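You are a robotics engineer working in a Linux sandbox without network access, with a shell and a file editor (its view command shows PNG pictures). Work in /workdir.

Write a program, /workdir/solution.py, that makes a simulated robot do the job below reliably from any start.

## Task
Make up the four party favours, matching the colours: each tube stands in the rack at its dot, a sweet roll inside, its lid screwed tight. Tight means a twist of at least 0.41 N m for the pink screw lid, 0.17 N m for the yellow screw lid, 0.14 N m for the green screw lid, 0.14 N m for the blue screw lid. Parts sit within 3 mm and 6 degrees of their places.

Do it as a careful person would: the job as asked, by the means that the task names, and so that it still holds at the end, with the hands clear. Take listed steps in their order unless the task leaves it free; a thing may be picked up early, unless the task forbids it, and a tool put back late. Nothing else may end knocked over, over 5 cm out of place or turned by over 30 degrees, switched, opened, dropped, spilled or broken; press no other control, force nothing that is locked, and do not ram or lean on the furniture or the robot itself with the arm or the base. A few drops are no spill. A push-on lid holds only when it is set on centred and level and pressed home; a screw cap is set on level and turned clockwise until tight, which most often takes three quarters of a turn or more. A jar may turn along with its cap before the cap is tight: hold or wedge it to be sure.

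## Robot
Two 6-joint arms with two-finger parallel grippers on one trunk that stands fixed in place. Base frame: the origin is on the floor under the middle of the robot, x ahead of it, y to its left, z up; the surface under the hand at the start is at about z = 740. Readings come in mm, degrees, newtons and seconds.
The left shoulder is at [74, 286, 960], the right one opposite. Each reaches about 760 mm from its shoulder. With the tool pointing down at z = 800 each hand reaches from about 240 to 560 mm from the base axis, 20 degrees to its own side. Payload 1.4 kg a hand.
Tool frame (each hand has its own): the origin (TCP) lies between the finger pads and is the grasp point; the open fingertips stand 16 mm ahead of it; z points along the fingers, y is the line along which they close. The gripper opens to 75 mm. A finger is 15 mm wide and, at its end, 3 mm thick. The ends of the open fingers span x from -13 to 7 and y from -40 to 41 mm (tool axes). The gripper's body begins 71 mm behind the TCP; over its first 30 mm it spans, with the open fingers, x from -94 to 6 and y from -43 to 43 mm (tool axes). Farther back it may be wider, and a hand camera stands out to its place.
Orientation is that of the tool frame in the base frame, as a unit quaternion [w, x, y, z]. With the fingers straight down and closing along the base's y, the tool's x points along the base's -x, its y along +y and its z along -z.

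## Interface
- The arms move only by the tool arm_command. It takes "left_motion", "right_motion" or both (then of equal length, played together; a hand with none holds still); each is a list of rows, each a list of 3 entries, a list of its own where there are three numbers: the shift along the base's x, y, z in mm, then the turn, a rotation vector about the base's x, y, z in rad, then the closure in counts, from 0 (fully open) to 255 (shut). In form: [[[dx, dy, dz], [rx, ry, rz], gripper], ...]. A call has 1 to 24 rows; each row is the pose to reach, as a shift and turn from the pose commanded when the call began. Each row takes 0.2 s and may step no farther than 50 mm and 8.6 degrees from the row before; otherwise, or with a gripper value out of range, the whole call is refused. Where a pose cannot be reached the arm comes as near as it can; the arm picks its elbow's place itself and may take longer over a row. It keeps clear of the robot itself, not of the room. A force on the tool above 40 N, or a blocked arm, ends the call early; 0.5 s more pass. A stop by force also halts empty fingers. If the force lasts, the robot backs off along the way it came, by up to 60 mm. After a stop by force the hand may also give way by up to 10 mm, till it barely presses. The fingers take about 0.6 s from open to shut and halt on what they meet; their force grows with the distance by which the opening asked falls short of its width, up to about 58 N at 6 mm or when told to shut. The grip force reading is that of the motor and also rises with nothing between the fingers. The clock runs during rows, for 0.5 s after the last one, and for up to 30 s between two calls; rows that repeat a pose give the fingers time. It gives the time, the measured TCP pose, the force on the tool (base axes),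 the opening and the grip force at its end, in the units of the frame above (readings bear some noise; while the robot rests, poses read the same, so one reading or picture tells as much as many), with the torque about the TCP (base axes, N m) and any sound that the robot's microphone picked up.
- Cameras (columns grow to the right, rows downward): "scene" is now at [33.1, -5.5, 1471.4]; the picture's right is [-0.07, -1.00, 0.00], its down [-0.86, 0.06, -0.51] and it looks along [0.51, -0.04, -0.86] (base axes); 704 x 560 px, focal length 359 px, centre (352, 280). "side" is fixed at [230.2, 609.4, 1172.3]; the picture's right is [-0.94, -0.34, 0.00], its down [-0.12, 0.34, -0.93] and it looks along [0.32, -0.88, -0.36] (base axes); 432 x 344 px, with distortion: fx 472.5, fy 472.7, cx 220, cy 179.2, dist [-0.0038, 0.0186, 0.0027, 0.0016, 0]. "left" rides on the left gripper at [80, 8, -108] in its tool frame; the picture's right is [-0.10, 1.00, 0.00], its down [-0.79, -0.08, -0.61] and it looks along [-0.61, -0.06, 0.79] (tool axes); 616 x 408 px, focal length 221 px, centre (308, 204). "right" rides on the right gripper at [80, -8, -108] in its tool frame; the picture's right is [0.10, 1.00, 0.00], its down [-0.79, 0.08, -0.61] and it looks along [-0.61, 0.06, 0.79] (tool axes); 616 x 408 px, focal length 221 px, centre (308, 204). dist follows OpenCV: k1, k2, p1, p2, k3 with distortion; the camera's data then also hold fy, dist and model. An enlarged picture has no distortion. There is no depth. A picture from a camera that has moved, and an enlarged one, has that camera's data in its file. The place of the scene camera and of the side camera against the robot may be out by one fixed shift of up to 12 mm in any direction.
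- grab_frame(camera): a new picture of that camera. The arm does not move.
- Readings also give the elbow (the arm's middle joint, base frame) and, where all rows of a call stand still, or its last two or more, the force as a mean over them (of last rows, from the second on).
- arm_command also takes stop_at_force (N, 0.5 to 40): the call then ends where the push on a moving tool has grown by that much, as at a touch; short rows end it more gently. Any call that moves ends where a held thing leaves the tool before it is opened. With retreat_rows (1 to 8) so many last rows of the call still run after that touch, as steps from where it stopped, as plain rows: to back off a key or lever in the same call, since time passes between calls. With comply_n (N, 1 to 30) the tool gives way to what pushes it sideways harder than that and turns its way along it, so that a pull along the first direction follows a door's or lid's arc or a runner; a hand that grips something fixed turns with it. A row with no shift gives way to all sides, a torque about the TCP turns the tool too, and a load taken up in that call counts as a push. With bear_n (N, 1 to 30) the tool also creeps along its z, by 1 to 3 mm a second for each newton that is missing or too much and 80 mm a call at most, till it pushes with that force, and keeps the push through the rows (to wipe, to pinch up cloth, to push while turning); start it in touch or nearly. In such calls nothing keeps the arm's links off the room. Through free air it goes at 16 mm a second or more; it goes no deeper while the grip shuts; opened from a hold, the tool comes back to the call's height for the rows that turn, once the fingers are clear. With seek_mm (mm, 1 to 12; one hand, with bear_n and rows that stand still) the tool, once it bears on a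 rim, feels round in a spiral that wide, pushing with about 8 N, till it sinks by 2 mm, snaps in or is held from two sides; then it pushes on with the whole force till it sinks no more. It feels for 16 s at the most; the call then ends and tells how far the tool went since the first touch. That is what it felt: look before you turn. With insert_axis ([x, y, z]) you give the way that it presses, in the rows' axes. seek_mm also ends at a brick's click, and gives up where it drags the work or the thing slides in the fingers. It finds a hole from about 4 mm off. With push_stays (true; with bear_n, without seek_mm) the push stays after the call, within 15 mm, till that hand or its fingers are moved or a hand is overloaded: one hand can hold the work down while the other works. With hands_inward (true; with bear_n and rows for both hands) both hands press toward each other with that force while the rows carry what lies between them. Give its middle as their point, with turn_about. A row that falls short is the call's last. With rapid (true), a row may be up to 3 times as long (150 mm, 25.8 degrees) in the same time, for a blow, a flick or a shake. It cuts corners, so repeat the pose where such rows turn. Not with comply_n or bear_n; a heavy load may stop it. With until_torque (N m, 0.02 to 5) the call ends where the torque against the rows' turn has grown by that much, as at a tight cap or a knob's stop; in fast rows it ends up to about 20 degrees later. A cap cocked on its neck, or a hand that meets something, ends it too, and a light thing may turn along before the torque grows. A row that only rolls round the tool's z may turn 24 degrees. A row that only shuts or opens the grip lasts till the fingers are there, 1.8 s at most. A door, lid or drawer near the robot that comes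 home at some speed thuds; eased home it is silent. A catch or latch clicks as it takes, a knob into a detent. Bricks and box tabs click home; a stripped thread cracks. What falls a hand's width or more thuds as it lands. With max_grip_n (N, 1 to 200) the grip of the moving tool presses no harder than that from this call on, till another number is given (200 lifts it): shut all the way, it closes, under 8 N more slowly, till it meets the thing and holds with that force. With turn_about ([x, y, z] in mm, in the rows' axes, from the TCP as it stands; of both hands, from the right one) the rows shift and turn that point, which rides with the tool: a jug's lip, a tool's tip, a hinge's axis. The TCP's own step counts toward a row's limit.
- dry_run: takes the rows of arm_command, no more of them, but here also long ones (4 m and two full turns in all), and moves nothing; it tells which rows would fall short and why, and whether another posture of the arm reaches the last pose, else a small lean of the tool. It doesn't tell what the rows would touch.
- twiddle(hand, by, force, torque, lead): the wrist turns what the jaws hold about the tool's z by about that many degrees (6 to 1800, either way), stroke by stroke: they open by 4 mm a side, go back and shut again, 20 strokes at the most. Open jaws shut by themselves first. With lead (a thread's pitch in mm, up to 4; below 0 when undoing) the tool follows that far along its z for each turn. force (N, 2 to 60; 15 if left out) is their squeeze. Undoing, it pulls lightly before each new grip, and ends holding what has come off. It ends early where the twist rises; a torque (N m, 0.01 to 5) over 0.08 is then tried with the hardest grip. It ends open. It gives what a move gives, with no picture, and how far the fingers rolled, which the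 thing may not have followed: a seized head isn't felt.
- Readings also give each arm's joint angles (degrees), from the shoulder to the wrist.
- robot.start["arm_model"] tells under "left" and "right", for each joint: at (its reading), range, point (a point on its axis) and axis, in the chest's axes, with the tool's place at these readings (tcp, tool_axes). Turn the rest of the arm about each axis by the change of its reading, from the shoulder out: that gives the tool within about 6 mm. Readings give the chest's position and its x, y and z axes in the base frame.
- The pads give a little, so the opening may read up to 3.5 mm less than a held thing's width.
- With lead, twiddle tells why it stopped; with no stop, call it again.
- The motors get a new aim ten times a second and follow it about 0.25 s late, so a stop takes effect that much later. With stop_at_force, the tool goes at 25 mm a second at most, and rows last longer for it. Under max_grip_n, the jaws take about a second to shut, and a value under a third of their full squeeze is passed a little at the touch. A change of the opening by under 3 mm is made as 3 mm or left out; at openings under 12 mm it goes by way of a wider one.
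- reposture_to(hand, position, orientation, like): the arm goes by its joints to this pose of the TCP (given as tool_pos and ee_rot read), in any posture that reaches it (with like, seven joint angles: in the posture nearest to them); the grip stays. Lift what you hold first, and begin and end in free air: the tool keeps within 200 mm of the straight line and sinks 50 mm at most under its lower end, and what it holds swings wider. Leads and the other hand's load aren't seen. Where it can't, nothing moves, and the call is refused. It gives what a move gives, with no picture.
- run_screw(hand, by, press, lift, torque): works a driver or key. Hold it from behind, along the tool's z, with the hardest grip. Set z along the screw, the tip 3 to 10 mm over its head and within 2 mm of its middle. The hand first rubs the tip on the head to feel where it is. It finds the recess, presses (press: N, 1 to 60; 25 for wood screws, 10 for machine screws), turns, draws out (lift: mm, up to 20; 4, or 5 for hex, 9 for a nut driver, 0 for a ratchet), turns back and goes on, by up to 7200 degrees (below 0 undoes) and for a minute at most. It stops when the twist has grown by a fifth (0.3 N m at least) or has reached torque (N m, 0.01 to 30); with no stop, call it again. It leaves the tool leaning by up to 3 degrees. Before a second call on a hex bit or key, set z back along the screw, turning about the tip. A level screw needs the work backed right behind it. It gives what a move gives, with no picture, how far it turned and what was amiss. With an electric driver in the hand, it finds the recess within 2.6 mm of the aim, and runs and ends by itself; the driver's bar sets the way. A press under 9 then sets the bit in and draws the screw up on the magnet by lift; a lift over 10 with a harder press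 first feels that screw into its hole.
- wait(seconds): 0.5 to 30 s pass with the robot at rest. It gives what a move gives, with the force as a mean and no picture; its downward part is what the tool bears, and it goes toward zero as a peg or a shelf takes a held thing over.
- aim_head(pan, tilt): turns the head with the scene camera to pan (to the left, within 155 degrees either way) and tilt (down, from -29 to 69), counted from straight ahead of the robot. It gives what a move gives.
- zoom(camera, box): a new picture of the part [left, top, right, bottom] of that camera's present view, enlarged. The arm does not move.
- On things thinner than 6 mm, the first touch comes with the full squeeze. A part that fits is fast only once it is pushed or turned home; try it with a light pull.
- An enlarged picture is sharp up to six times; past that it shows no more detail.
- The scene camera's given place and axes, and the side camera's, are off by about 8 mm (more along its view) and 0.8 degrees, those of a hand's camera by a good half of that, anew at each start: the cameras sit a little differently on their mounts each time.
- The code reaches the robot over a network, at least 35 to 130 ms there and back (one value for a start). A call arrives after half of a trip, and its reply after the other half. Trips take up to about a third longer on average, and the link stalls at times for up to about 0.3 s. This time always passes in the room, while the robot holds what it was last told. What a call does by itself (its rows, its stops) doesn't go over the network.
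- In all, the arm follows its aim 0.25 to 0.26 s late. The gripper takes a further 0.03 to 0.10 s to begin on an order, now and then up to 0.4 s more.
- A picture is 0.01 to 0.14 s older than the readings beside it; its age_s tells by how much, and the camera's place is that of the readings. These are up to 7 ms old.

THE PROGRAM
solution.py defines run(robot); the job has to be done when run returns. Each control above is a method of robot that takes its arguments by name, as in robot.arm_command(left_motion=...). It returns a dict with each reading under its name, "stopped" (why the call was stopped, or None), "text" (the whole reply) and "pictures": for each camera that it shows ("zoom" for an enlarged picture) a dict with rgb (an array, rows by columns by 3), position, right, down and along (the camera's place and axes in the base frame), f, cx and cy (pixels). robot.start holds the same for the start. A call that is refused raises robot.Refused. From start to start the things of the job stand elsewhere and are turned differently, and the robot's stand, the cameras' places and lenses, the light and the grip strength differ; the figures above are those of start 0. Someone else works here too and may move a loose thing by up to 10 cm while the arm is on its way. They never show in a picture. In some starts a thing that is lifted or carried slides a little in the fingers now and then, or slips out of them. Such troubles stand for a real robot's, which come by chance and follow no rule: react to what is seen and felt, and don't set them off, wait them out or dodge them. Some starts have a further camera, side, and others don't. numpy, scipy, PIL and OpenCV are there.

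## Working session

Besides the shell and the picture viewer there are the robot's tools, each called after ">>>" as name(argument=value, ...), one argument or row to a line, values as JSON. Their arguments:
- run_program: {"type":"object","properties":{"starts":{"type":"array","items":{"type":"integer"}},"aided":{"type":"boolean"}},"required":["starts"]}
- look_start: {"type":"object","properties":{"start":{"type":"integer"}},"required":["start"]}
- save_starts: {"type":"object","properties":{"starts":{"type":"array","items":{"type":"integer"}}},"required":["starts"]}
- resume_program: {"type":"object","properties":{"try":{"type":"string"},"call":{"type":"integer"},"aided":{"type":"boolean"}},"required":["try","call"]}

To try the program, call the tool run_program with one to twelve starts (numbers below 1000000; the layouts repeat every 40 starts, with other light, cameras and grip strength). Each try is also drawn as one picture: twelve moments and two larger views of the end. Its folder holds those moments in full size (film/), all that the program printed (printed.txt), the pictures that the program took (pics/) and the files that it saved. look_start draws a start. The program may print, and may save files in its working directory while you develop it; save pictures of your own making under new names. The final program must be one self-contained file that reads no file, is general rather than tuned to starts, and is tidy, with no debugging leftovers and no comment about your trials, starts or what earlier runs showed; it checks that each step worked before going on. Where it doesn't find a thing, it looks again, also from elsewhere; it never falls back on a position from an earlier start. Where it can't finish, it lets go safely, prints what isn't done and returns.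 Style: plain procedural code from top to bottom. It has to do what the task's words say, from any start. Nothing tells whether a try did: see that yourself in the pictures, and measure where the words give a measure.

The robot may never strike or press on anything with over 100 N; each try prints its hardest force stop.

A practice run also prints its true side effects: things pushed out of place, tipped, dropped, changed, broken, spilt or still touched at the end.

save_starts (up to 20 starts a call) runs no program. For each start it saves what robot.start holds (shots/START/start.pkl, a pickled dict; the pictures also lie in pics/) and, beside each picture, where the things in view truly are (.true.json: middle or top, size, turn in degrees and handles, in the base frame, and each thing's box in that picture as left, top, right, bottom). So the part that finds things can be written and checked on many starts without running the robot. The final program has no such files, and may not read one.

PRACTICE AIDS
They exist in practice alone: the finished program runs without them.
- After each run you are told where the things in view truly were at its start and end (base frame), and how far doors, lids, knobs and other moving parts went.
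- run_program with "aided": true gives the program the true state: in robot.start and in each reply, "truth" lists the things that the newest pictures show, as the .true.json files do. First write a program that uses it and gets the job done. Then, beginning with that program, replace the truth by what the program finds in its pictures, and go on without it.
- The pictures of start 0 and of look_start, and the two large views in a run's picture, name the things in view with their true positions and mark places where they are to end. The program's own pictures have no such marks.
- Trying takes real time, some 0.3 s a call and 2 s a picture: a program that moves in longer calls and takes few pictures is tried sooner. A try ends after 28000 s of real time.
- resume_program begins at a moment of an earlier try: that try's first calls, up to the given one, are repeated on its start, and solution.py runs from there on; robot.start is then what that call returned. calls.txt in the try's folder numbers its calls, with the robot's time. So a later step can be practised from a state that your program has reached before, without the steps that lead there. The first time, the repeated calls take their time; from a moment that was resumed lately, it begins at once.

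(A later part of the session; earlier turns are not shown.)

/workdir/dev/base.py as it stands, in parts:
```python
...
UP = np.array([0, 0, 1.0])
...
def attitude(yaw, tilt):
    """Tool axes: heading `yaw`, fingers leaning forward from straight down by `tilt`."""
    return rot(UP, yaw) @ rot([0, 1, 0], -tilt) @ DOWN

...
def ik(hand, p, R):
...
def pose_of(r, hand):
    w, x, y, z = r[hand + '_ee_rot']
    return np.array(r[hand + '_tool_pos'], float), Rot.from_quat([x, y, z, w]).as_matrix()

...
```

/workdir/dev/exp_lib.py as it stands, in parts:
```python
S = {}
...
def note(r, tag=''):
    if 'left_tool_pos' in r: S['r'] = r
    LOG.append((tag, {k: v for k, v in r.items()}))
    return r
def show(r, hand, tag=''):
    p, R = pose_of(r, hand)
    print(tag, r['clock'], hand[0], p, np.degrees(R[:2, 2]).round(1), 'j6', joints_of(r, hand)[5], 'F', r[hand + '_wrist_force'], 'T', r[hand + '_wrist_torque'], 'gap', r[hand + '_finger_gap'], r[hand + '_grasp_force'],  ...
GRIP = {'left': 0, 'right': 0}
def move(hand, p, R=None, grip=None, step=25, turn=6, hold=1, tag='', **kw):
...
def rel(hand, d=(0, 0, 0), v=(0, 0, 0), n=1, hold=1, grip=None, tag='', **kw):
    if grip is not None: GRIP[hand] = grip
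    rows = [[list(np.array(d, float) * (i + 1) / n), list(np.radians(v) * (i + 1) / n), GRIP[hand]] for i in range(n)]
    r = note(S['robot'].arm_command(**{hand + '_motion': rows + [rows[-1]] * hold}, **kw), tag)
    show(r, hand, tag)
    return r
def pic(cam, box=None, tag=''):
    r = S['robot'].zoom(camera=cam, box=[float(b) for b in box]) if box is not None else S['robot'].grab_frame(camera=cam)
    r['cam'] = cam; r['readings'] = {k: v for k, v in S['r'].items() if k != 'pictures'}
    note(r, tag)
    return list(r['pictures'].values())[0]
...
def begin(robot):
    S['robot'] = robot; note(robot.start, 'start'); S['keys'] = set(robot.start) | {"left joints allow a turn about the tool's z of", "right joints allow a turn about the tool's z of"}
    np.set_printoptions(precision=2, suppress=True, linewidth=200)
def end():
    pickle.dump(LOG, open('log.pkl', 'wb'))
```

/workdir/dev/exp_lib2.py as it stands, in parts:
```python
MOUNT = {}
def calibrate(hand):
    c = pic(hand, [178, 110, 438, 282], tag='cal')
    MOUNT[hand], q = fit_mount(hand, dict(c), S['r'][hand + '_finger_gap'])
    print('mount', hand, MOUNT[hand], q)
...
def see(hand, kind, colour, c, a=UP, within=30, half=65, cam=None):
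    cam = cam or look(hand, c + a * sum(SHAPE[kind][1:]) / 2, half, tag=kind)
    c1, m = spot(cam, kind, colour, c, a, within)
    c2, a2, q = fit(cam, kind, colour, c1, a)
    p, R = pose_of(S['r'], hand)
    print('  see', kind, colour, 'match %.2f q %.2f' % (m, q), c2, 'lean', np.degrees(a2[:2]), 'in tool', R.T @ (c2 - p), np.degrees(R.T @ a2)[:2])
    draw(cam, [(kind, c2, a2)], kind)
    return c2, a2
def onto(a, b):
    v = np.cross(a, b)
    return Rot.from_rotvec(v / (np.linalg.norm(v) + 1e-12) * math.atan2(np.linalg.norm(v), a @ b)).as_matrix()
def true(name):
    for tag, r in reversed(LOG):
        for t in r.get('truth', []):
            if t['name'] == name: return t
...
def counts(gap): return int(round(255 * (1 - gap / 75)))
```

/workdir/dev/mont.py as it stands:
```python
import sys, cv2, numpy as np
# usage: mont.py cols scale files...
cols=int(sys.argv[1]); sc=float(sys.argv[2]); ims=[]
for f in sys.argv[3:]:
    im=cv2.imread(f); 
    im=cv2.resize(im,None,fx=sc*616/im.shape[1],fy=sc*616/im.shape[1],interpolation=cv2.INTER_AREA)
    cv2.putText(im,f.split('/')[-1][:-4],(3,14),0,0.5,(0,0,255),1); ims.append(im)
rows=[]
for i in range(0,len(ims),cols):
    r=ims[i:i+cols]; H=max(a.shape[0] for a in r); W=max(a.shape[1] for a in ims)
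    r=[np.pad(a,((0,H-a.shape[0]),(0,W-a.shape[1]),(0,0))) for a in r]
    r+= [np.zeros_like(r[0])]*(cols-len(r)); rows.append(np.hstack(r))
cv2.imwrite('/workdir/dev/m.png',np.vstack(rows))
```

View /workdir/dev/m.png

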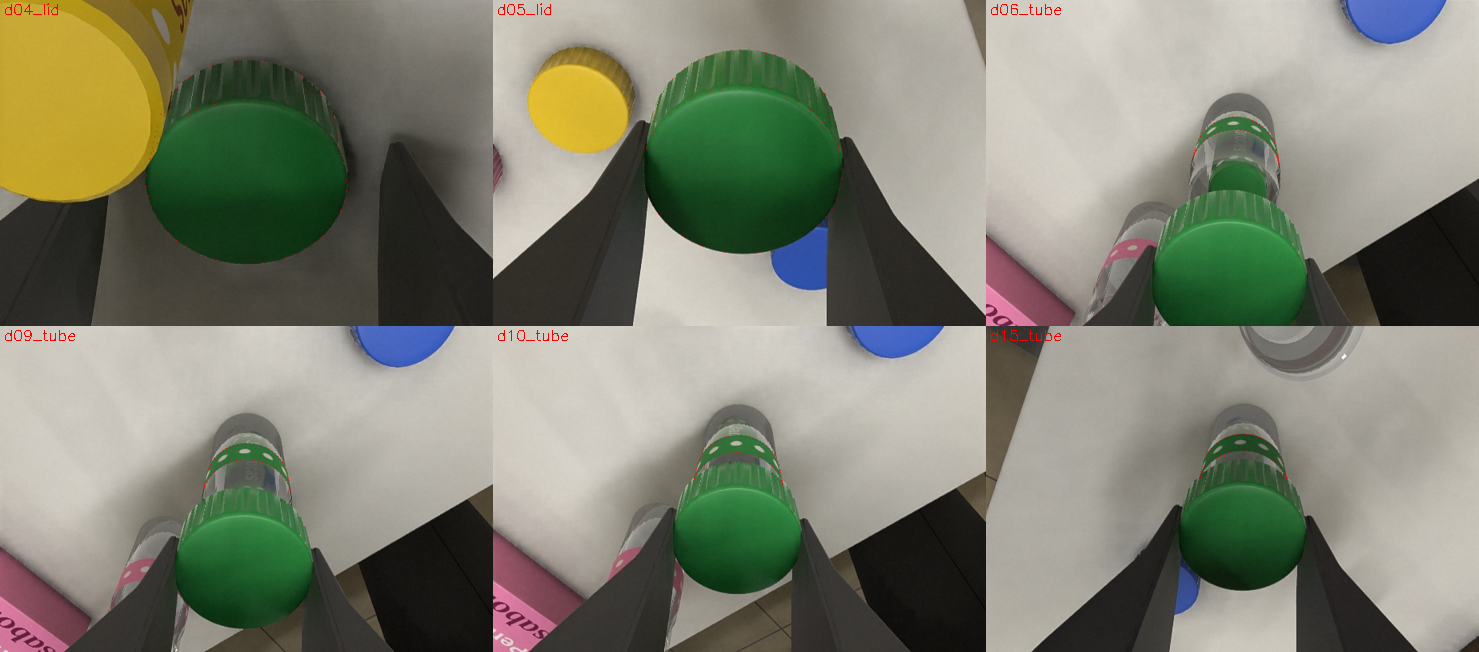

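```bash
cd /workdir; cat > dev/e5.py <<'E'
def both():
    a, b = true('green screw lid'), true('green banded tube')
    print('  REL', (a['yaw'] - b['yaw']) % 360, 'lid', a['centre'], a['yaw'], a['tilt'], 'tube', b['centre'], b['yaw'], b['tilt'], 'roll', true('green sweet roll')['centre'])
def run(robot):
    begin(robot)
    H = 'right'
    MOUNT[H] = np.array([-3.31, 2.64, 0.83, -0.12, -0.02, 0.04])
    GRIP[H] = 255
    pic(H); both()
    for k in range(3):
        for i in range(3):
            p, R = pose_of(S['r'], H)
            r = rel(H, v=R[:, 2] * 60, n=6, hold=0, bear_n=15, tag='turn')
            pic(H); both()
        if k == 2: break
        rel(H, grip=counts(52), tag='open')
        rel(H, v=-R[:, 2] * 180, n=9, hold=1, tag='back')
        p, R = pose_of(S['r'], H)
        c, a = see(H, 'lid', 'green', p + R @ [0, 0, 20], half=40)
        move(H, c + a * 20, R)
        c, a = see(H, 'lid', 'green', c, a, half=40)
        rel(H, grip=255, max_grip_n=30, tag='grip'); pic(H); both()
    end()
E
cat dev/base.py dev/vis0.py dev/vis1.py dev/exp_lib.py dev/exp_lib2.py dev/e5.py > solution.py
```

```text
(no output)
```

>>> resume_program(
  try="runs/008_start0",
  call=59,
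  aided=true,
)

```text
start 0: the program ran to its end; ended at 95 s after 33 calls; force stops 0; side effects: favour lid green is still touched; picture: runs/009_start0/film.png
truly, at the start (base frame, mm): brown favour rack middle [595.0, -96.0, 757.0], turned 91.0 degrees; pink banded tube middle [327.0, 106.0, 785.0], turned 101.0 degrees; pink sweet roll middle [605.0, -267.0, 778.0], turned 60.0 degrees; yellow banded tube middle [477.0, 143.0, 785.0], turned 129.0 degrees; yellow sweet roll middle [310.0, -232.0, 778.0], turned 10.0 degrees; green banded tube middle [342.0, 38.0, 785.0], turned 70.0 degrees; green sweet roll middle [514.0, -242.0, 778.0], turned 5.0 degrees; blue banded tube middle [459.0, -10.0, 785.0], turned 56.0 degrees; blue sweet roll middle [460.0, -240.0, 778.0], turned 9.0 degrees; pink screw lid middle [478.0, -166.0, 749.0], turned -42.0 degrees; yellow screw lid middle [404.0, -166.0, 749.0], turned -87.0 degrees; green screw lid middle [400.0, -228.0, 749.0], turned 175.0 degrees; blue screw lid middle [352.0, -48.0, 749.0], turned -69.0 degrees; pink soap box middle [358.0, 210.0, 756.0], turned -90.0 degrees; blue yo-yo box middle [343.0, 305.0, 758.0], turned -90.0 degrees; green crayon box middle [463.0, 275.0, 753.0], turned -90.0 degrees
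truly, at the end (base frame, mm): brown favour rack middle [595.0, -96.0, 757.0], turned 91.0 degrees; pink banded tube middle [327.0, 106.0, 785.0], turned 101.0 degrees; pink sweet roll middle [605.0, -267.0, 778.0], turned 60.0 degrees; yellow banded tube middle [477.0, 143.0, 785.0], turned 129.0 degrees; yellow sweet roll middle [310.0, -232.0, 778.0], turned 10.0 degrees; green banded tube middle [340.0, 40.0, 785.0], turned 34.0 degrees; green sweet roll middle [337.0, 40.0, 782.0], turned 8.0 degrees; blue banded tube middle [459.0, -10.0, 785.0], turned 56.0 degrees; blue sweet roll middle [460.0, -240.0, 778.0], turned 9.0 degrees; pink screw lid middle [478.0, -166.0, 749.0], turned -42.0 degrees; yellow screw lid middle [404.0, -166.0, 749.0], turned -87.0 degrees; green screw lid middle [340.0, 40.0, 825.0], turned 72.0 degrees; blue screw lid middle [352.0, -48.0, 749.0], turned -69.0 degrees; pink soap box middle [358.0, 210.0, 756.0], turned -90.0 degrees; blue yo-yo box middle [343.0, 305.0, 758.0], turned -90.0 degrees; green crayon box middle [463.0, 275.0, 753.0], turned -90.0 degrees
truly, parts that move: brown shipping box back bottom flap turns from 90 (shut) to 0 (open) degrees: 0 at the start, 0 to 0 on the way, 0 at the end; brown shipping box right bottom flap turns from 90 (shut) to 0 (open) degrees: -0 at the start, -0 to -0 on the way, -0 at the end
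   0.89  7.48] [-0.4  -0.36]
 75.7 r [342.1  38.6 839.2] [-1.8  0.5] j6 -85.0 F [-0.2, -0.3, -0.6] T [0.04, -0.01, 0.01] gap 51.9 0.0 
  see lid green match 0.89 q 0.70 [341.52  39.12 820.52] lean [1.9  0.18] in tool [-0.23 -0.27 18.7 ] [-0.34 -0.62]
grip 77.3 r [341.5  38.8 840.5] [-2.1  0.5] j6 -85.1 F [0.4, 2.7, -0.1] T [0.0, 0.02, -0.01] gap 40.0 26.9 
  REL 8.0 lid [340.0, 39.0, 828.0] 71.0 0 tube [340.0, 39.0, 785.0] 63.0 0 roll [338.0, 38.0, 782.0]
turn 79.2 r [342.1  37.  838.3] [-1.3 -0.1] j6 -28.3 F [2.8, 2.4, 17.6] T [0.15, 0.13, 0.08] gap 40.0 26.9 
  REL 320.0 lid [340.0, 39.0, 827.0] 11.0 1 tube [341.0, 39.0, 785.0] 51.0 1 roll [338.0, 38.0, 782.0]
turn 81.0 r [340.   35.9 838.7] [-1.6  0.5] j6 26.2 F [4.5, 0.6, 16.6] T [-0.04, 0.02, 0.08] gap 40.0 26.4 
  REL 262.0 lid [341.0, 38.0, 827.0] -49.0 0 tube [341.0, 38.0, 785.0] 49.0 0 roll [338.0, 37.0, 782.0]
turn 82.8 r [338.2  37.1 837.9] [-2.   0.5] j6 83.1 F [1.7, -1.4, 17.9] T [-0.15, -0.26, 0.0] gap 40.0 27.3 
  REL 207.0 lid [340.0, 39.0, 826.0] -109.0 0 tube [340.0, 39.0, 785.0] 44.0 0 roll [338.0, 38.0, 782.0]
open 84.4 r [338.   36.9 839.2] [-2.2  0.8] j6 83.0 F [0.1, 0.1, 1.3] T [-0.01, 0.04, 0.0] gap 51.9 0.0 
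back 87.0 r [340.8  39.3 827.5] [-2.1  0.6] j6 -84.8 F [3.4, 4.0, -1.2] T [0.02, -0.02, -0.06] gap 51.9 0.2 
  see lid green match 0.81 q 0.69 [340.7   39.36 819.18] lean [1.76 0.09] in tool [ 0.17 -0.1   8.32] [-0.71 -0.35]
 88.0 r [341.6  39.  838. ] [-2.1  0.6] j6 -84.9 F [1.4, -0.1, -1.0] T [0.01, 0.02, -0.03] gap 51.9 0.1 
  see lid green match 0.87 q 0.69 [340.86  38.66 818.99] lean [2.01 0.07] in tool [ 0.32  0.45 19.02] [-0.51 -0.49]
grip 89.5 r [342.   38.7 838.6] [-2.1  0.6] j6 -84.9 F [1.2, 2.5, 0.6] T [0.01, 0.01, 0.0] gap 40.0 28.1 
  REL 207.0 lid [340.0, 39.0, 826.0] -109.0 0 tube [340.0, 39.0, 785.0] 44.0 0 roll [338.0, 38.0, 782.0]
turn 91.3 r [341.7  37.5 836.4] [-1.6  0.5] j6 -28.3 F [-2.5, -1.8, 15.4] T [0.17, -0.12, 0.02] gap 40.0 28.4 
  REL 156.0 lid [340.0, 40.0, 826.0] -168.0 0 tube [340.0, 40.0, 785.0] 36.0 0 roll [337.0, 40.0, 782.0]
turn 93.1 r [339.9  36.3 836.7] [-1.7  0.5] j6 26.6 F [-0.7, -1.4, 16.1] T [-0.1, -0.29, 0.07] gap 40.0 27.9 
  REL 97.0 lid [340.0, 39.0, 825.0] 132.0 1 tube [340.0, 39.0, 785.0] 35.0 1 roll [338.0, 39.0, 782.0]
turn 94.9 r [337.8  37.9 836.1] [-2.4  0.7] j6 83.4 F [2.2, -1.1, 16.9] T [-0.36, -0.05, 0.06] gap 40.0 28.3 
  REL 38.0 lid [340.0, 40.0, 825.0] 72.0 0 tube [340.0, 40.0, 785.0] 34.0 0 roll [337.0, 40.0, 782.0]
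```

```bash
cd /workdir; head -11 runs/009_start0/printed.txt | cut -c1-170; tail -3 runs/009_start0/calls.txt; cat > dev/e6.py <<'E'
def both():
    a, b = true('green screw lid'), true('green banded tube')
    print('  REL', (a['yaw'] - b['yaw']) % 360, 'lid', a['centre'], a['yaw'], a['tilt'], 'tube', b['centre'], b['yaw'], b['tilt'], 'roll', true('green sweet roll')['centre'])
def run(robot):
    begin(robot)
    H = 'right'
    MOUNT[H] = np.array([-3.31, 2.64, 0.83, -0.12, -0.02, 0.04])
    GRIP[H] = 255
    show(note(robot.wait(seconds=1)), H, 'wait')
    rel(H, tag='still')
    rel(H, [0, 0, 2], tag='up2')
    rel(H, grip=counts(52), tag='open')
    rel(H, [0, 0, 2], tag='up2')
    p, R = pose_of(S['r'], H)
    rel(H, v=-R[:, 2] * 90, n=9, hold=1, tag='back')
    rel(H, v=-R[:, 2] * 90, n=9, hold=1, tag='back')
    p, R = pose_of(S['r'], H)
    c, a = see(H, 'lid', 'green', p + R @ [0, 0, 20], half=40)
    move(H, c + a * 20, R)
    rel(H, grip=255, max_grip_n=45, tag='grip'); pic(H); both()
    for i in range(6):
        p, R = pose_of(S['r'], H)
        r = rel(H, v=R[:, 2] * 30, n=3, hold=0, bear_n=20, tag='turn')
        pic(H); both()
    end()
E
cat dev/base.py dev/vis0.py dev/vis1.py dev/exp_lib.py dev/exp_lib2.py dev/e6.py > solution.py
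```

```text
  REL 180.0 lid [342.0, 39.0, 829.0] -109.0 0 tube [342.0, 39.0, 785.0] 71.0 0 roll [340.0, 37.0, 782.0]
turn 66.8 r [343.2  35.7 838.7] [-1.3 -0.2] j6 -28.4 F [-2.6, -2.0, 16.3] T [0.14, 0.13, 0.05] gap 40.0 29.0 
  REL 124.0 lid [341.0, 39.0, 828.0] -169.0 1 tube [341.0, 39.0, 785.0] 67.0 0 roll [340.0, 37.0, 782.0]
turn 68.6 r [340.3  35.5 839.4] [-1.5  0.2] j6 26.5 F [3.9, 3.5, 15.9] T [-0.13, 0.02, 0.05] gap 40.0 28.5 
  REL 66.0 lid [341.0, 38.0, 828.0] 131.0 1 tube [341.0, 38.0, 785.0] 65.0 0 roll [339.0, 37.0, 782.0]
turn 70.4 r [339.   37.3 838.6] [-2.3 -0. ] j6 83.4 F [1.7, -1.5, 15.3] T [-0.13, -0.2, 0.08] gap 40.0 28.8 
  REL 8.0 lid [342.0, 39.0, 827.0] 71.0 0 tube [342.0, 38.0, 785.0] 63.0 0 roll [340.0, 37.0, 782.0]
open 72.0 r [338.9  37.1 839.9] [-2.4  0.1] j6 83.3 F [-0.1, -0.5, 1.0] T [0.0, 0.04, -0.03] gap 51.9 0.1 
back 74.6 r [343.9  38.6 827.9] [-1.9  0.4] j6 -85.1 F [1.8, 1.4, 0.2] T [-0.01, -0.03, -0.02] gap 51.9 0.1 
  see lid green match 0.84 q 0.73 [342.01  38.87 820.48] lean [1.83 0.08] in tool [-1.4   0.89  7.48] [-0.4  -0.36]
 75.7 r [342.1  38.6 839.2] [-1.8  0.5] j6 -85.0 F [-0.2, -0.3, -0.6] T [0.04, -0.01, 0.01] gap 51.9 0.0 
90 93.2 s grab_frame
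91 94.9 s arm_command
92 95.0 s grab_frame
```

>>> resume_program(
  try="runs/009_start0",
  call=91,
  aided=true,
)

```text
start 0: the program ran to its end; ended at 116 s after 23 calls; force stops 0; side effects: favour lid green is still touched; picture: runs/010_start0/film.png
truly, at the start (base frame, mm): brown favour rack middle [595.0, -96.0, 757.0], turned 91.0 degrees; pink banded tube middle [327.0, 106.0, 785.0], turned 101.0 degrees; pink sweet roll middle [605.0, -267.0, 778.0], turned 60.0 degrees; yellow banded tube middle [477.0, 143.0, 785.0], turned 129.0 degrees; yellow sweet roll middle [310.0, -232.0, 778.0], turned 10.0 degrees; green banded tube middle [342.0, 38.0, 785.0], turned 70.0 degrees; green sweet roll middle [514.0, -242.0, 778.0], turned 5.0 degrees; blue banded tube middle [459.0, -10.0, 785.0], turned 56.0 degrees; blue sweet roll middle [460.0, -240.0, 778.0], turned 9.0 degrees; pink screw lid middle [478.0, -166.0, 749.0], turned -42.0 degrees; yellow screw lid middle [404.0, -166.0, 749.0], turned -87.0 degrees; green screw lid middle [400.0, -228.0, 749.0], turned 175.0 degrees; blue screw lid middle [352.0, -48.0, 749.0], turned -69.0 degrees; pink soap box middle [358.0, 210.0, 756.0], turned -90.0 degrees; blue yo-yo box middle [343.0, 305.0, 758.0], turned -90.0 degrees; green crayon box middle [463.0, 275.0, 753.0], turned -90.0 degrees
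truly, at the end (base frame, mm): brown favour rack middle [595.0, -96.0, 757.0], turned 91.0 degrees; pink banded tube middle [327.0, 106.0, 785.0], turned 101.0 degrees; pink sweet roll middle [605.0, -267.0, 778.0], turned 60.0 degrees; yellow banded tube middle [477.0, 143.0, 785.0], turned 129.0 degrees; yellow sweet roll middle [310.0, -232.0, 778.0], turned 10.0 degrees; green banded tube middle [334.0, 43.0, 785.0], turned -124.0 degrees; green sweet roll middle [336.0, 44.0, 782.0], turned -150.0 degrees; blue banded tube middle [459.0, -10.0, 785.0], turned 56.0 degrees; pink screw lid middle [478.0, -166.0, 749.0], turned -42.0 degrees; yellow screw lid middle [404.0, -166.0, 749.0], turned -87.0 degrees; green screw lid middle [334.0, 43.0, 825.0], turned -107.0 degrees; blue screw lid middle [352.0, -48.0, 749.0], turned -69.0 degrees; pink soap box middle [358.0, 210.0, 756.0], turned -90.0 degrees; blue yo-yo box middle [343.0, 305.0, 758.0], turned -90.0 degrees; green crayon box middle [463.0, 275.0, 753.0], turned -90.0 degrees; brown shipping box back bottom flap middle [347.0, 485.0, 751.0], turned to 0.0 degrees (shut 90.0, open 0.0)
truly, parts that move: brown shipping box back bottom flap turns from 90 (shut) to 0 (open) degrees: 0 at the start, 0 to 0 on the way, 0 at the end; brown shipping box right bottom flap turns from 90 (shut) to 0 (open) degrees: -0 at the start, -0 to -0 on the way, -0 at the end
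force', [-0.11, 0.07, -0.2]) ('right_mean force', [1.92, -0.16, 15.67])
up2 98.4 r [337.7  37.9 836.4] [-2.5  0.9] j6 83.4 F [-1.9, -1.8, 13.5] T [-0.27, 0.03, 0.04] gap 40.0 27.6 
open 99.9 r [337.3  37.8 837.3] [-2.7  1.1] j6 83.3 F [0.1, -0.2, 1.0] T [-0.06, -0.02, 0.02] gap 51.9 0.1  ('left_mean force', [-0.14, -0.28, 0.12]) ('right_mean force', [0.05, -0.15, 1.07])
up2 100.9 r [340.9  38.7 830.6] [-1.4  0.6] j6 84.0 F [2.6, 2.3, -0.4] T [0.03, 0.06, 0.02] gap 51.9 0.0 
back 103.4 r [341.3  39.1 831.1] [-1.4  0.8] j6 -0.3 F [-0.2, -1.9, -0.3] T [0.02, -0.04, -0.02] gap 51.9 0.1 
back 106.0 r [340.8  38.9 829.9] [-1.5  0.5] j6 -84.6 F [-2.9, -3.8, -0.8] T [0.05, 0.01, -0.06] gap 51.9 0.1 
  see lid green match 0.86 q 0.59 [339.74  40.59 817.33] lean [ 1.78 -0.43] in tool [-1.56 -0.74 12.61] [ 0.13 -0.26]
 107.0 r [340.9  40.8 836.3] [-1.5  0.7] j6 -84.6 F [0.7, -0.3, -1.4] T [0.01, 0.0, 0.01] gap 51.9 0.1 
grip 108.6 r [341.3  41.6 838.2] [-1.5  0.7] j6 -84.6 F [0.6, 1.0, -0.8] T [0.0, -0.04, 0.0] gap 40.0 40.8  ('left_mean force', [-0.11, 0.06, 0.02]) ('right_mean force', [-0.25, -1.15, -0.33])
  REL 38.0 lid [340.0, 41.0, 826.0] 72.0 0 tube [340.0, 41.0, 786.0] 34.0 0 roll [338.0, 41.0, 783.0]
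turn 110.0 r [340.3  38.  834.2] [-1. -0.] j6 -55.8 F [-3.0, -0.9, 18.3] T [0.28, 0.24, 0.04] gap 40.0 40.7 
  REL 23.0 lid [338.0, 41.0, 825.0] 43.0 1 tube [338.0, 40.0, 785.0] 20.0 0 roll [336.0, 41.0, 782.0]
turn 111.2 r [337.4  37.1 834.2] [-1.3  0.1] j6 -27.9 F [-3.4, 0.1, 20.4] T [0.02, -0.07, 0.06] gap 40.0 41.0 
  REL 21.0 lid [335.0, 41.0, 825.0] 13.0 0 tube [335.0, 41.0, 785.0] -8.0 0 roll [333.0, 42.0, 782.0]
turn 112.4 r [336.3  35.8 835.1] [-1.3 -0.2] j6 -0.8 F [1.6, 4.2, 21.4] T [-0.15, -0.06, 0.13] gap 40.0 40.6 
  REL 18.0 lid [335.0, 40.0, 825.0] -17.0 0 tube [335.0, 40.0, 785.0] -35.0 0 roll [334.0, 42.0, 782.0]
turn 113.6 r [334.4  35.6 835.4] [-1.7 -0.7] j6 26.8 F [-1.1, -2.6, 19.4] T [0.11, -0.3, 0.12] gap 40.0 40.9 
  REL 18.0 lid [335.0, 39.0, 825.0] -47.0 0 tube [335.0, 39.0, 785.0] -65.0 0 roll [335.0, 41.0, 782.0]
turn 114.8 r [332.9  38.3 835.3] [-1.9 -0.7] j6 54.6 F [1.6, 0.3, 22.1] T [-0.21, -0.13, 0.19] gap 40.0 40.3 
  REL 17.0 lid [334.0, 41.0, 824.0] -77.0 0 tube [334.0, 41.0, 785.0] -94.0 0 roll [336.0, 43.0, 782.0]
turn 116.0 r [331.6  41.4 835.5] [-2.7 -0.6] j6 83.8 F [0.9, -1.6, 21.8] T [-0.06, -0.3, 0.08] gap 40.0 40.9 
  REL 17.0 lid [334.0, 43.0, 825.0] -107.0 0 tube [334.0, 43.0, 785.0] -124.0 0 roll [336.0, 44.0, 782.0]
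```

```bash
cd /workdir
tail -2 runs/010_start0/calls.txt; cat > dev/e7.py <<'E'
def both():
    a, b = true('green screw lid'), true('green banded tube')
    print('  REL', (a['yaw'] - b['yaw']) % 360, 'lid', a['centre'], a['yaw'], a['tilt'], 'tube', b['centre'], b['yaw'], b['tilt'], 'roll', true('green sweet roll')['centre'])
def run(robot):
    begin(robot)
    H = 'right'
    MOUNT[H] = np.array([-3.31, 2.64, 0.83, -0.12, -0.02, 0.04])
    GRIP[H] = 255
    rel(H, [0, 0, 14], n=3, tag='relieve')
    p, R = pose_of(S['r'], H)
    move(H, p + [0, 0, 60], R)
    R = onto(UP, [0.03, 0, 1]) @ attitude(60, 0)
    move(H, [320, -90, 930], R)
    move(H, [320, -90, 990], R)
    pic(H); both()
    move('left', [300, 200, 1000], attitude(-30, 20))
    calibrate('left')
    RL = attitude(-56, 85)
    G = np.array([320, -90, 990 - 72.0])
    print(ik('left', G, RL), ik('left', G - 80 * RL[:, 2], RL))
    move('left', G - 100 * RL[:, 2] + [0, 0, 40], RL)
    move('left', G - 70 * RL[:, 2], RL)
    c, a = see('left', 'tube', 'green', G - [0, 0, 24], half=80)
    RL2 = onto(UP, a) @ RL
    move('left', c + 24 * a - 25 * RL2[:, 2], RL2)
    c, a = see('left', 'tube', 'green', c, a)
    RL2 = onto(UP, a) @ RL
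    move('left', c + 24 * a, RL2)
    c, a = see('left', 'tube', 'green', c, a); both()
    rel('left', grip=255, max_grip_n=40, tag='hold')
    pic('scene', [290, 170, 510, 345]); both()
    for i in range(10):
        p, R = pose_of(S['r'], H)
        r = rel(H, v=R[:, 2] * 7, n=2, hold=2, tag='turn'); print('    L', r['left_wrist_torque'], r['left_wrist_force'])
        pic('left'); both()
    end()
E
cat dev/base.py dev/vis0.py dev/vis1.py dev/exp_lib.py dev/exp_lib2.py dev/e7.py > solution.py
```

```text
113 116.0 s arm_command
114 116.1 s grab_frame
```

>>> resume_program(
  try="runs/010_start0",
  call=113,
  aided=true,
)

```text
start 0: the program ran to its end; ended at 152 s after 36 calls; force stops 0; side effects: favour tube green is still touched; favour lid green is still touched; picture: runs/011_start0/film.png
truly, at the start (base frame, mm): brown favour rack middle [595.0, -96.0, 757.0], turned 91.0 degrees; pink banded tube middle [327.0, 106.0, 785.0], turned 101.0 degrees; pink sweet roll middle [605.0, -267.0, 778.0], turned 60.0 degrees; yellow banded tube middle [477.0, 143.0, 785.0], turned 129.0 degrees; yellow sweet roll middle [310.0, -232.0, 778.0], turned 10.0 degrees; green banded tube middle [342.0, 38.0, 785.0], turned 70.0 degrees; green sweet roll middle [514.0, -242.0, 778.0], turned 5.0 degrees; blue banded tube middle [459.0, -10.0, 785.0], turned 56.0 degrees; blue sweet roll middle [460.0, -240.0, 778.0], turned 9.0 degrees; pink screw lid middle [478.0, -166.0, 749.0], turned -42.0 degrees; yellow screw lid middle [404.0, -166.0, 749.0], turned -87.0 degrees; green screw lid middle [400.0, -228.0, 749.0], turned 175.0 degrees; blue screw lid middle [352.0, -48.0, 749.0], turned -69.0 degrees; pink soap box middle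 [358.0, 210.0, 756.0], turned -90.0 degrees; blue yo-yo box middle [343.0, 305.0, 758.0], turned -90.0 degrees; green crayon box middle [463.0, 275.0, 753.0], turned -90.0 degrees
truly, at the end (base frame, mm): brown favour rack middle [595.0, -96.0, 757.0], turned 91.0 degrees; pink sweet roll middle [605.0, -267.0, 778.0], turned 60.0 degrees; yellow banded tube middle [477.0, 143.0, 785.0], turned 129.0 degrees; yellow sweet roll middle [310.0, -232.0, 778.0], turned 10.0 degrees; green banded tube middle [312.0, -82.0, 940.0], turned -76.0 degrees; green sweet roll middle [312.0, -79.0, 937.0], turned -102.0 degrees; blue banded tube middle [459.0, -10.0, 785.0], turned 56.0 degrees; blue sweet roll middle [460.0, -240.0, 778.0], turned 9.0 degrees; pink screw lid middle [478.0, -166.0, 749.0], turned -42.0 degrees; yellow screw lid middle [404.0, -166.0, 749.0], turned -87.0 degrees; green screw lid middle [312.0, -82.0, 980.0], turned -76.0 degrees; pink soap box middle [358.0, 210.0, 756.0], turned -90.0 degrees; green crayon box middle [463.0, 275.0, 753.0], turned -90.0 degrees; blue yo-yo box middle [343.0, 305.0, 758.0], turned -90.0 degrees; address label middle [574.0, 260.0, 815.0], turned -90.0 degrees
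truly, parts that move: brown shipping box back bottom flap turns from 90 (shut) to 0 (open) degrees: 0 at the start, 0 to 0 on the way, 0 at the end; brown shipping box right bottom flap turns from 90 (shut) to 0 (open) degrees: -0 at the start, -0 to -0 on the way, -0 at the end; brown shipping box back wall turns from 90 (shut) to 0 (open) degrees: 178 at the start, 178 to 178 on the way, 178 at the end
, 0.2, -0.8]
  REL 3.0 lid [317.0, -90.0, 979.0] -27.0 1 tube [317.0, -89.0, 939.0] -30.0 1 roll [316.0, -87.0, 936.0]
turn 142.6 r [317.3 -93.7 991.1] [-2.6 -0.6] j6 2.0 F [-1.1, -1.3, -1.3] T [0.09, 0.03, 0.61] gap 40.0 40.7  ('left_mean force', [0.83, 1.24, 0.19]) ('right_mean force', [-1.47, -0.71, -0.74])
    L [-0.13, -0.02, -0.54] [0.0, 1.3, -0.1]
  REL 0.0 lid [315.0, -90.0, 979.0] -32.0 1 tube [316.0, -90.0, 939.0] -32.0 1 roll [315.0, -88.0, 936.0]
turn 144.0 r [316.  -92.6 990.8] [-3.  -0.4] j6 9.0 F [1.0, 2.3, 1.2] T [0.05, 0.07, 0.5] gap 40.0 40.1  ('left_mean force', [0.89, 0.43, 0.33]) ('right_mean force', [1.83, 2.05, 1.82])
    L [-0.12, -0.02, -0.5] [1.0, 0.3, 0.4]
  REL 0.0 lid [314.0, -89.0, 978.0] -40.0 1 tube [314.0, -88.0, 939.0] -40.0 1 roll [313.0, -86.0, 936.0]
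turn 145.4 r [314.4 -90.8 990.7] [-2.9  0.1] j6 16.1 F [2.1, 2.9, 1.9] T [0.02, 0.17, 0.39] gap 40.0 40.4  ('left_mean force', [1.16, 0.22, 0.11]) ('right_mean force', [-0.84, 1.88, 0.04])
    L [-0.07, -0.13, -0.35] [0.6, 0.0, -0.2]
  REL 0.0 lid [313.0, -87.0, 978.0] -47.0 1 tube [313.0, -86.0, 939.0] -47.0 1 roll [313.0, -84.0, 936.0]
turn 146.8 r [314.5 -88.6 991.1] [-3.3  0.3] j6 22.7 F [-3.5, 0.9, -0.4] T [0.05, 0.03, 0.38] gap 40.0 40.6  ('left_mean force', [1.21, 0.03, -0.15]) ('right_mean force', [-2.57, 0.8, -0.84])
    L [0.05, 0.04, -0.39] [0.9, 0.0, -0.2]
  REL 0.0 lid [313.0, -85.0, 978.0] -55.0 1 tube [313.0, -84.0, 939.0] -55.0 1 roll [313.0, -82.0, 936.0]
turn 148.2 r [314.8 -89.  991.2] [-3.5  0.3] j6 28.1 F [0.0, 2.5, 0.5] T [0.09, 0.05, 0.5] gap 40.0 40.3  ('left_mean force', [0.95, -0.26, -0.1]) ('right_mean force', [-0.25, 2.55, 0.66])
    L [-0.02, 0.01, -0.42] [0.8, -0.6, 0.0]
  REL 0.0 lid [314.0, -85.0, 978.0] -61.0 1 tube [314.0, -85.0, 939.0] -61.0 1 roll [313.0, -82.0, 936.0]
turn 149.6 r [313.4 -88.1 991.4] [-3.7  0.3] j6 34.2 F [-0.4, 2.2, 0.5] T [0.17, 0.03, 0.45] gap 40.0 40.6  ('left_mean force', [1.55, -0.45, 0.22]) ('right_mean force', [-0.64, 2.93, 0.2])
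    L [-0.06, 0.12, -0.47] [1.8, -0.4, 0.4]
  REL 0.0 lid [312.0, -84.0, 979.0] -67.0 1 tube [312.0, -84.0, 939.0] -67.0 1 roll [312.0, -81.0, 936.0]
turn 151.5 r [313.1 -85.9 992.5] [-4.   0.4] j6 42.1 F [-0.5, 2.3, 1.0] T [0.19, 0.07, 0.28] gap 40.0 40.3  ('left_mean force', [1.69, -0.89, -1.48]) ('right_mean force', [-1.62, 2.11, 0.23])
    L [-0.09, 0.0, -0.24] [1.3, -1.0, -1.6]
  REL 0.0 lid [312.0, -82.0, 980.0] -76.0 1 tube [312.0, -82.0, 940.0] -76.0 1 roll [312.0, -79.0, 937.0]
```

```bash
cd /workdir/runs/011_start0; head -30 printed.txt | cut -c1-150; ls pics | grep zoom.png | tr '\n' ' '; python3 ../../dev/mont.py 3 0.8 d01_tube.png d03_tube.png $(ls pics/*zoom.png | tail -1) $(ls pics/*left.png | tail -1) film/11* film/07*
```

```text
relieve 117.5 r [337.5  40.7 838. ] [-1.2 -1.2] j6 84.6 F [3.8, 3.4, 4.7] T [-0.01, 0.08, 0.05] gap 40.0 40.4 
 118.8 r [339.3  41.8 893.9] [-0.7 -1.2] j6 84.9 F [0.2, 0.3, -1.7] T [0.04, 0.02, 0.01] gap 40.0 40.5 
 123.0 r [321.2 -90.1 931.2] [-1.6  0.3] j6 -19.3 F [2.3, 2.5, -0.6] T [0.06, 0.0, 0.01] gap 40.0 40.3 
 124.3 r [319.6 -91.2 989.1] [-1.6  0.3] j6 -19.4 F [-0.5, -0.6, -2.1] T [-0.05, -0.06, 0.02] gap 40.0 41.1 
  REL 17.0 lid [318.0, -88.0, 977.0] -8.0 1 tube [318.0, -88.0, 937.0] -25.0 1 roll [317.0, -86.0, 934.0]
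 127.1 l [300.8 198.4 999.2] [ 17.  -10.4] j6 -7.4 F [-0.4, 0.3, 0.9] T [-0.02, 0.04, 0.01] gap 75.1 0.0 
mount left [ 5.08  0.6  -0.89  0.08  0.08 -0.05] 0.8513513513513513
[ 56.47  21.25 144.78 -71.03  90.47   0.04] [ 56.64   7.48 163.17 -75.65  90.64   0.06]
 130.5 l [264.2  -7.  966. ] [ 32.3 -47. ] j6 0.3 F [0.5, 1.2, 2.2] T [0.01, 0.08, -0.04] gap 75.1 0.2 
 131.8 l [280.9 -31.1 924.1] [ 31.9 -47.4] j6 0.0 F [-1.6, 1.1, 1.4] T [0.02, 0.02, 0.01] gap 75.1 0.1 
  see tube green match 0.78 q 0.86 [315.41 -89.73 905.1 ] lean [3.35 3.5 ] in tool [12.91 -4.11 69.32] [-56.77   4.79]
 133.1 l [303.5 -67.4 932.8] [ 31.7 -47.6] j6 4.5 F [-1.3, 2.0, 1.6] T [-0.01, -0.01, -0.01] gap 75.1 0.1 
  see tube green match 0.79 q 0.86 [314.36 -89.75 904.25] lean [3.52 3.32] in tool [27.02 -1.22 26.47] [-57.11   0.26]
 134.2 l [316.4 -88.7 928.5] [ 31.6 -47.6] j6 4.7 F [-0.4, 0.4, 2.3] T [0.03, 0.0, -0.01] gap 75.1 0.1 
  see tube green match 0.36 q 0.50 [312.93 -89.76 903.59] lean [3.88 2.98] in tool [25.12 -1.41  0.7 ] [-57.13   0.18]
  REL 17.0 lid [319.0, -88.0, 978.0] -8.0 1 tube [319.0, -87.0, 938.0] -25.0 1 roll [317.0, -85.0, 935.0]
hold 136.5 l [316.  -89.  926.4] [ 31.5 -47.6] j6 6.4 F [0.6, 1.5, -0.1] T [-0.59, 0.01, -0.17] gap 33.1 35.2  ('left_mean force', [-0.19, 1.09, 0.23]
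  REL 18.0 lid [319.0, -89.0, 978.0] -7.0 2 tube [319.0, -87.0, 938.0] -25.0 2 roll [318.0, -85.0, 935.0]
turn 137.9 r [318.9 -93.7 990.9] [-2.5 -0.2] j6 -18.0 F [-3.8, -3.4, -1.1] T [0.41, -0.3, 0.84] gap 40.0 40.0  ('left_mean force', [1.77, 1.56, 0.61])
    L [-0.53, 0.42, -0.75] [2.3, 1.7, -0.2]
  REL 18.0 lid [316.0, -90.0, 979.0] -9.0 1 tube [316.0, -89.0, 940.0] -27.0 1 roll [315.0, -87.0, 937.0]
turn 139.8 r [318.  -92.5 990.7] [-2.2 -0.4] j6 -8.3 F [-2.1, -2.4, -0.6] T [0.11, 0.1, 0.24] gap 40.0 40.7  ('left_mean force', [0.31, 0.95, 0.22]) (
    L [-0.15, -0.07, -0.23] [0.3, 1.3, 0.8]
  REL 10.0 lid [317.0, -90.0, 978.0] -20.0 1 tube [317.0, -89.0, 939.0] -30.0 1 roll [316.0, -87.0, 936.0]
turn 141.2 r [318.1 -92.7 991. ] [-2.3 -0.5] j6 -2.4 F [-2.3, -2.1, -0.1] T [0.1, 0.13, 0.25] gap 40.0 40.8  ('left_mean force', [-0.02, 0.96, 0.11]) 
    L [-0.16, -0.14, -0.26] [-0.3, 0.2, -0.8]
  REL 3.0 lid [317.0, -90.0, 979.0] -27.0 1 tube [317.0, -89.0, 939.0] -30.0 1 roll [316.0, -87.0, 936.0]
turn 142.6 r [317.3 -93.7 991.1] [-2.6 -0.6] j6 2.0 F [-1.1, -1.3, -1.3] T [0.09, 0.03, 0.61] gap 40.0 40.7  ('left_mean force', [0.83, 1.24, 0.19]) (
    L [-0.13, -0.02, -0.54] [0.0, 1.3, -0.1]
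  REL 0.0 lid [315.0, -90.0, 979.0] -32.0 1 tube [316.0, -90.0, 939.0] -32.0 1 roll [315.0, -88.0, 936.0]
147_zoom.png 150_zoom.png 152_zoom.png 155_zoom.png 157_zoom.png 
```

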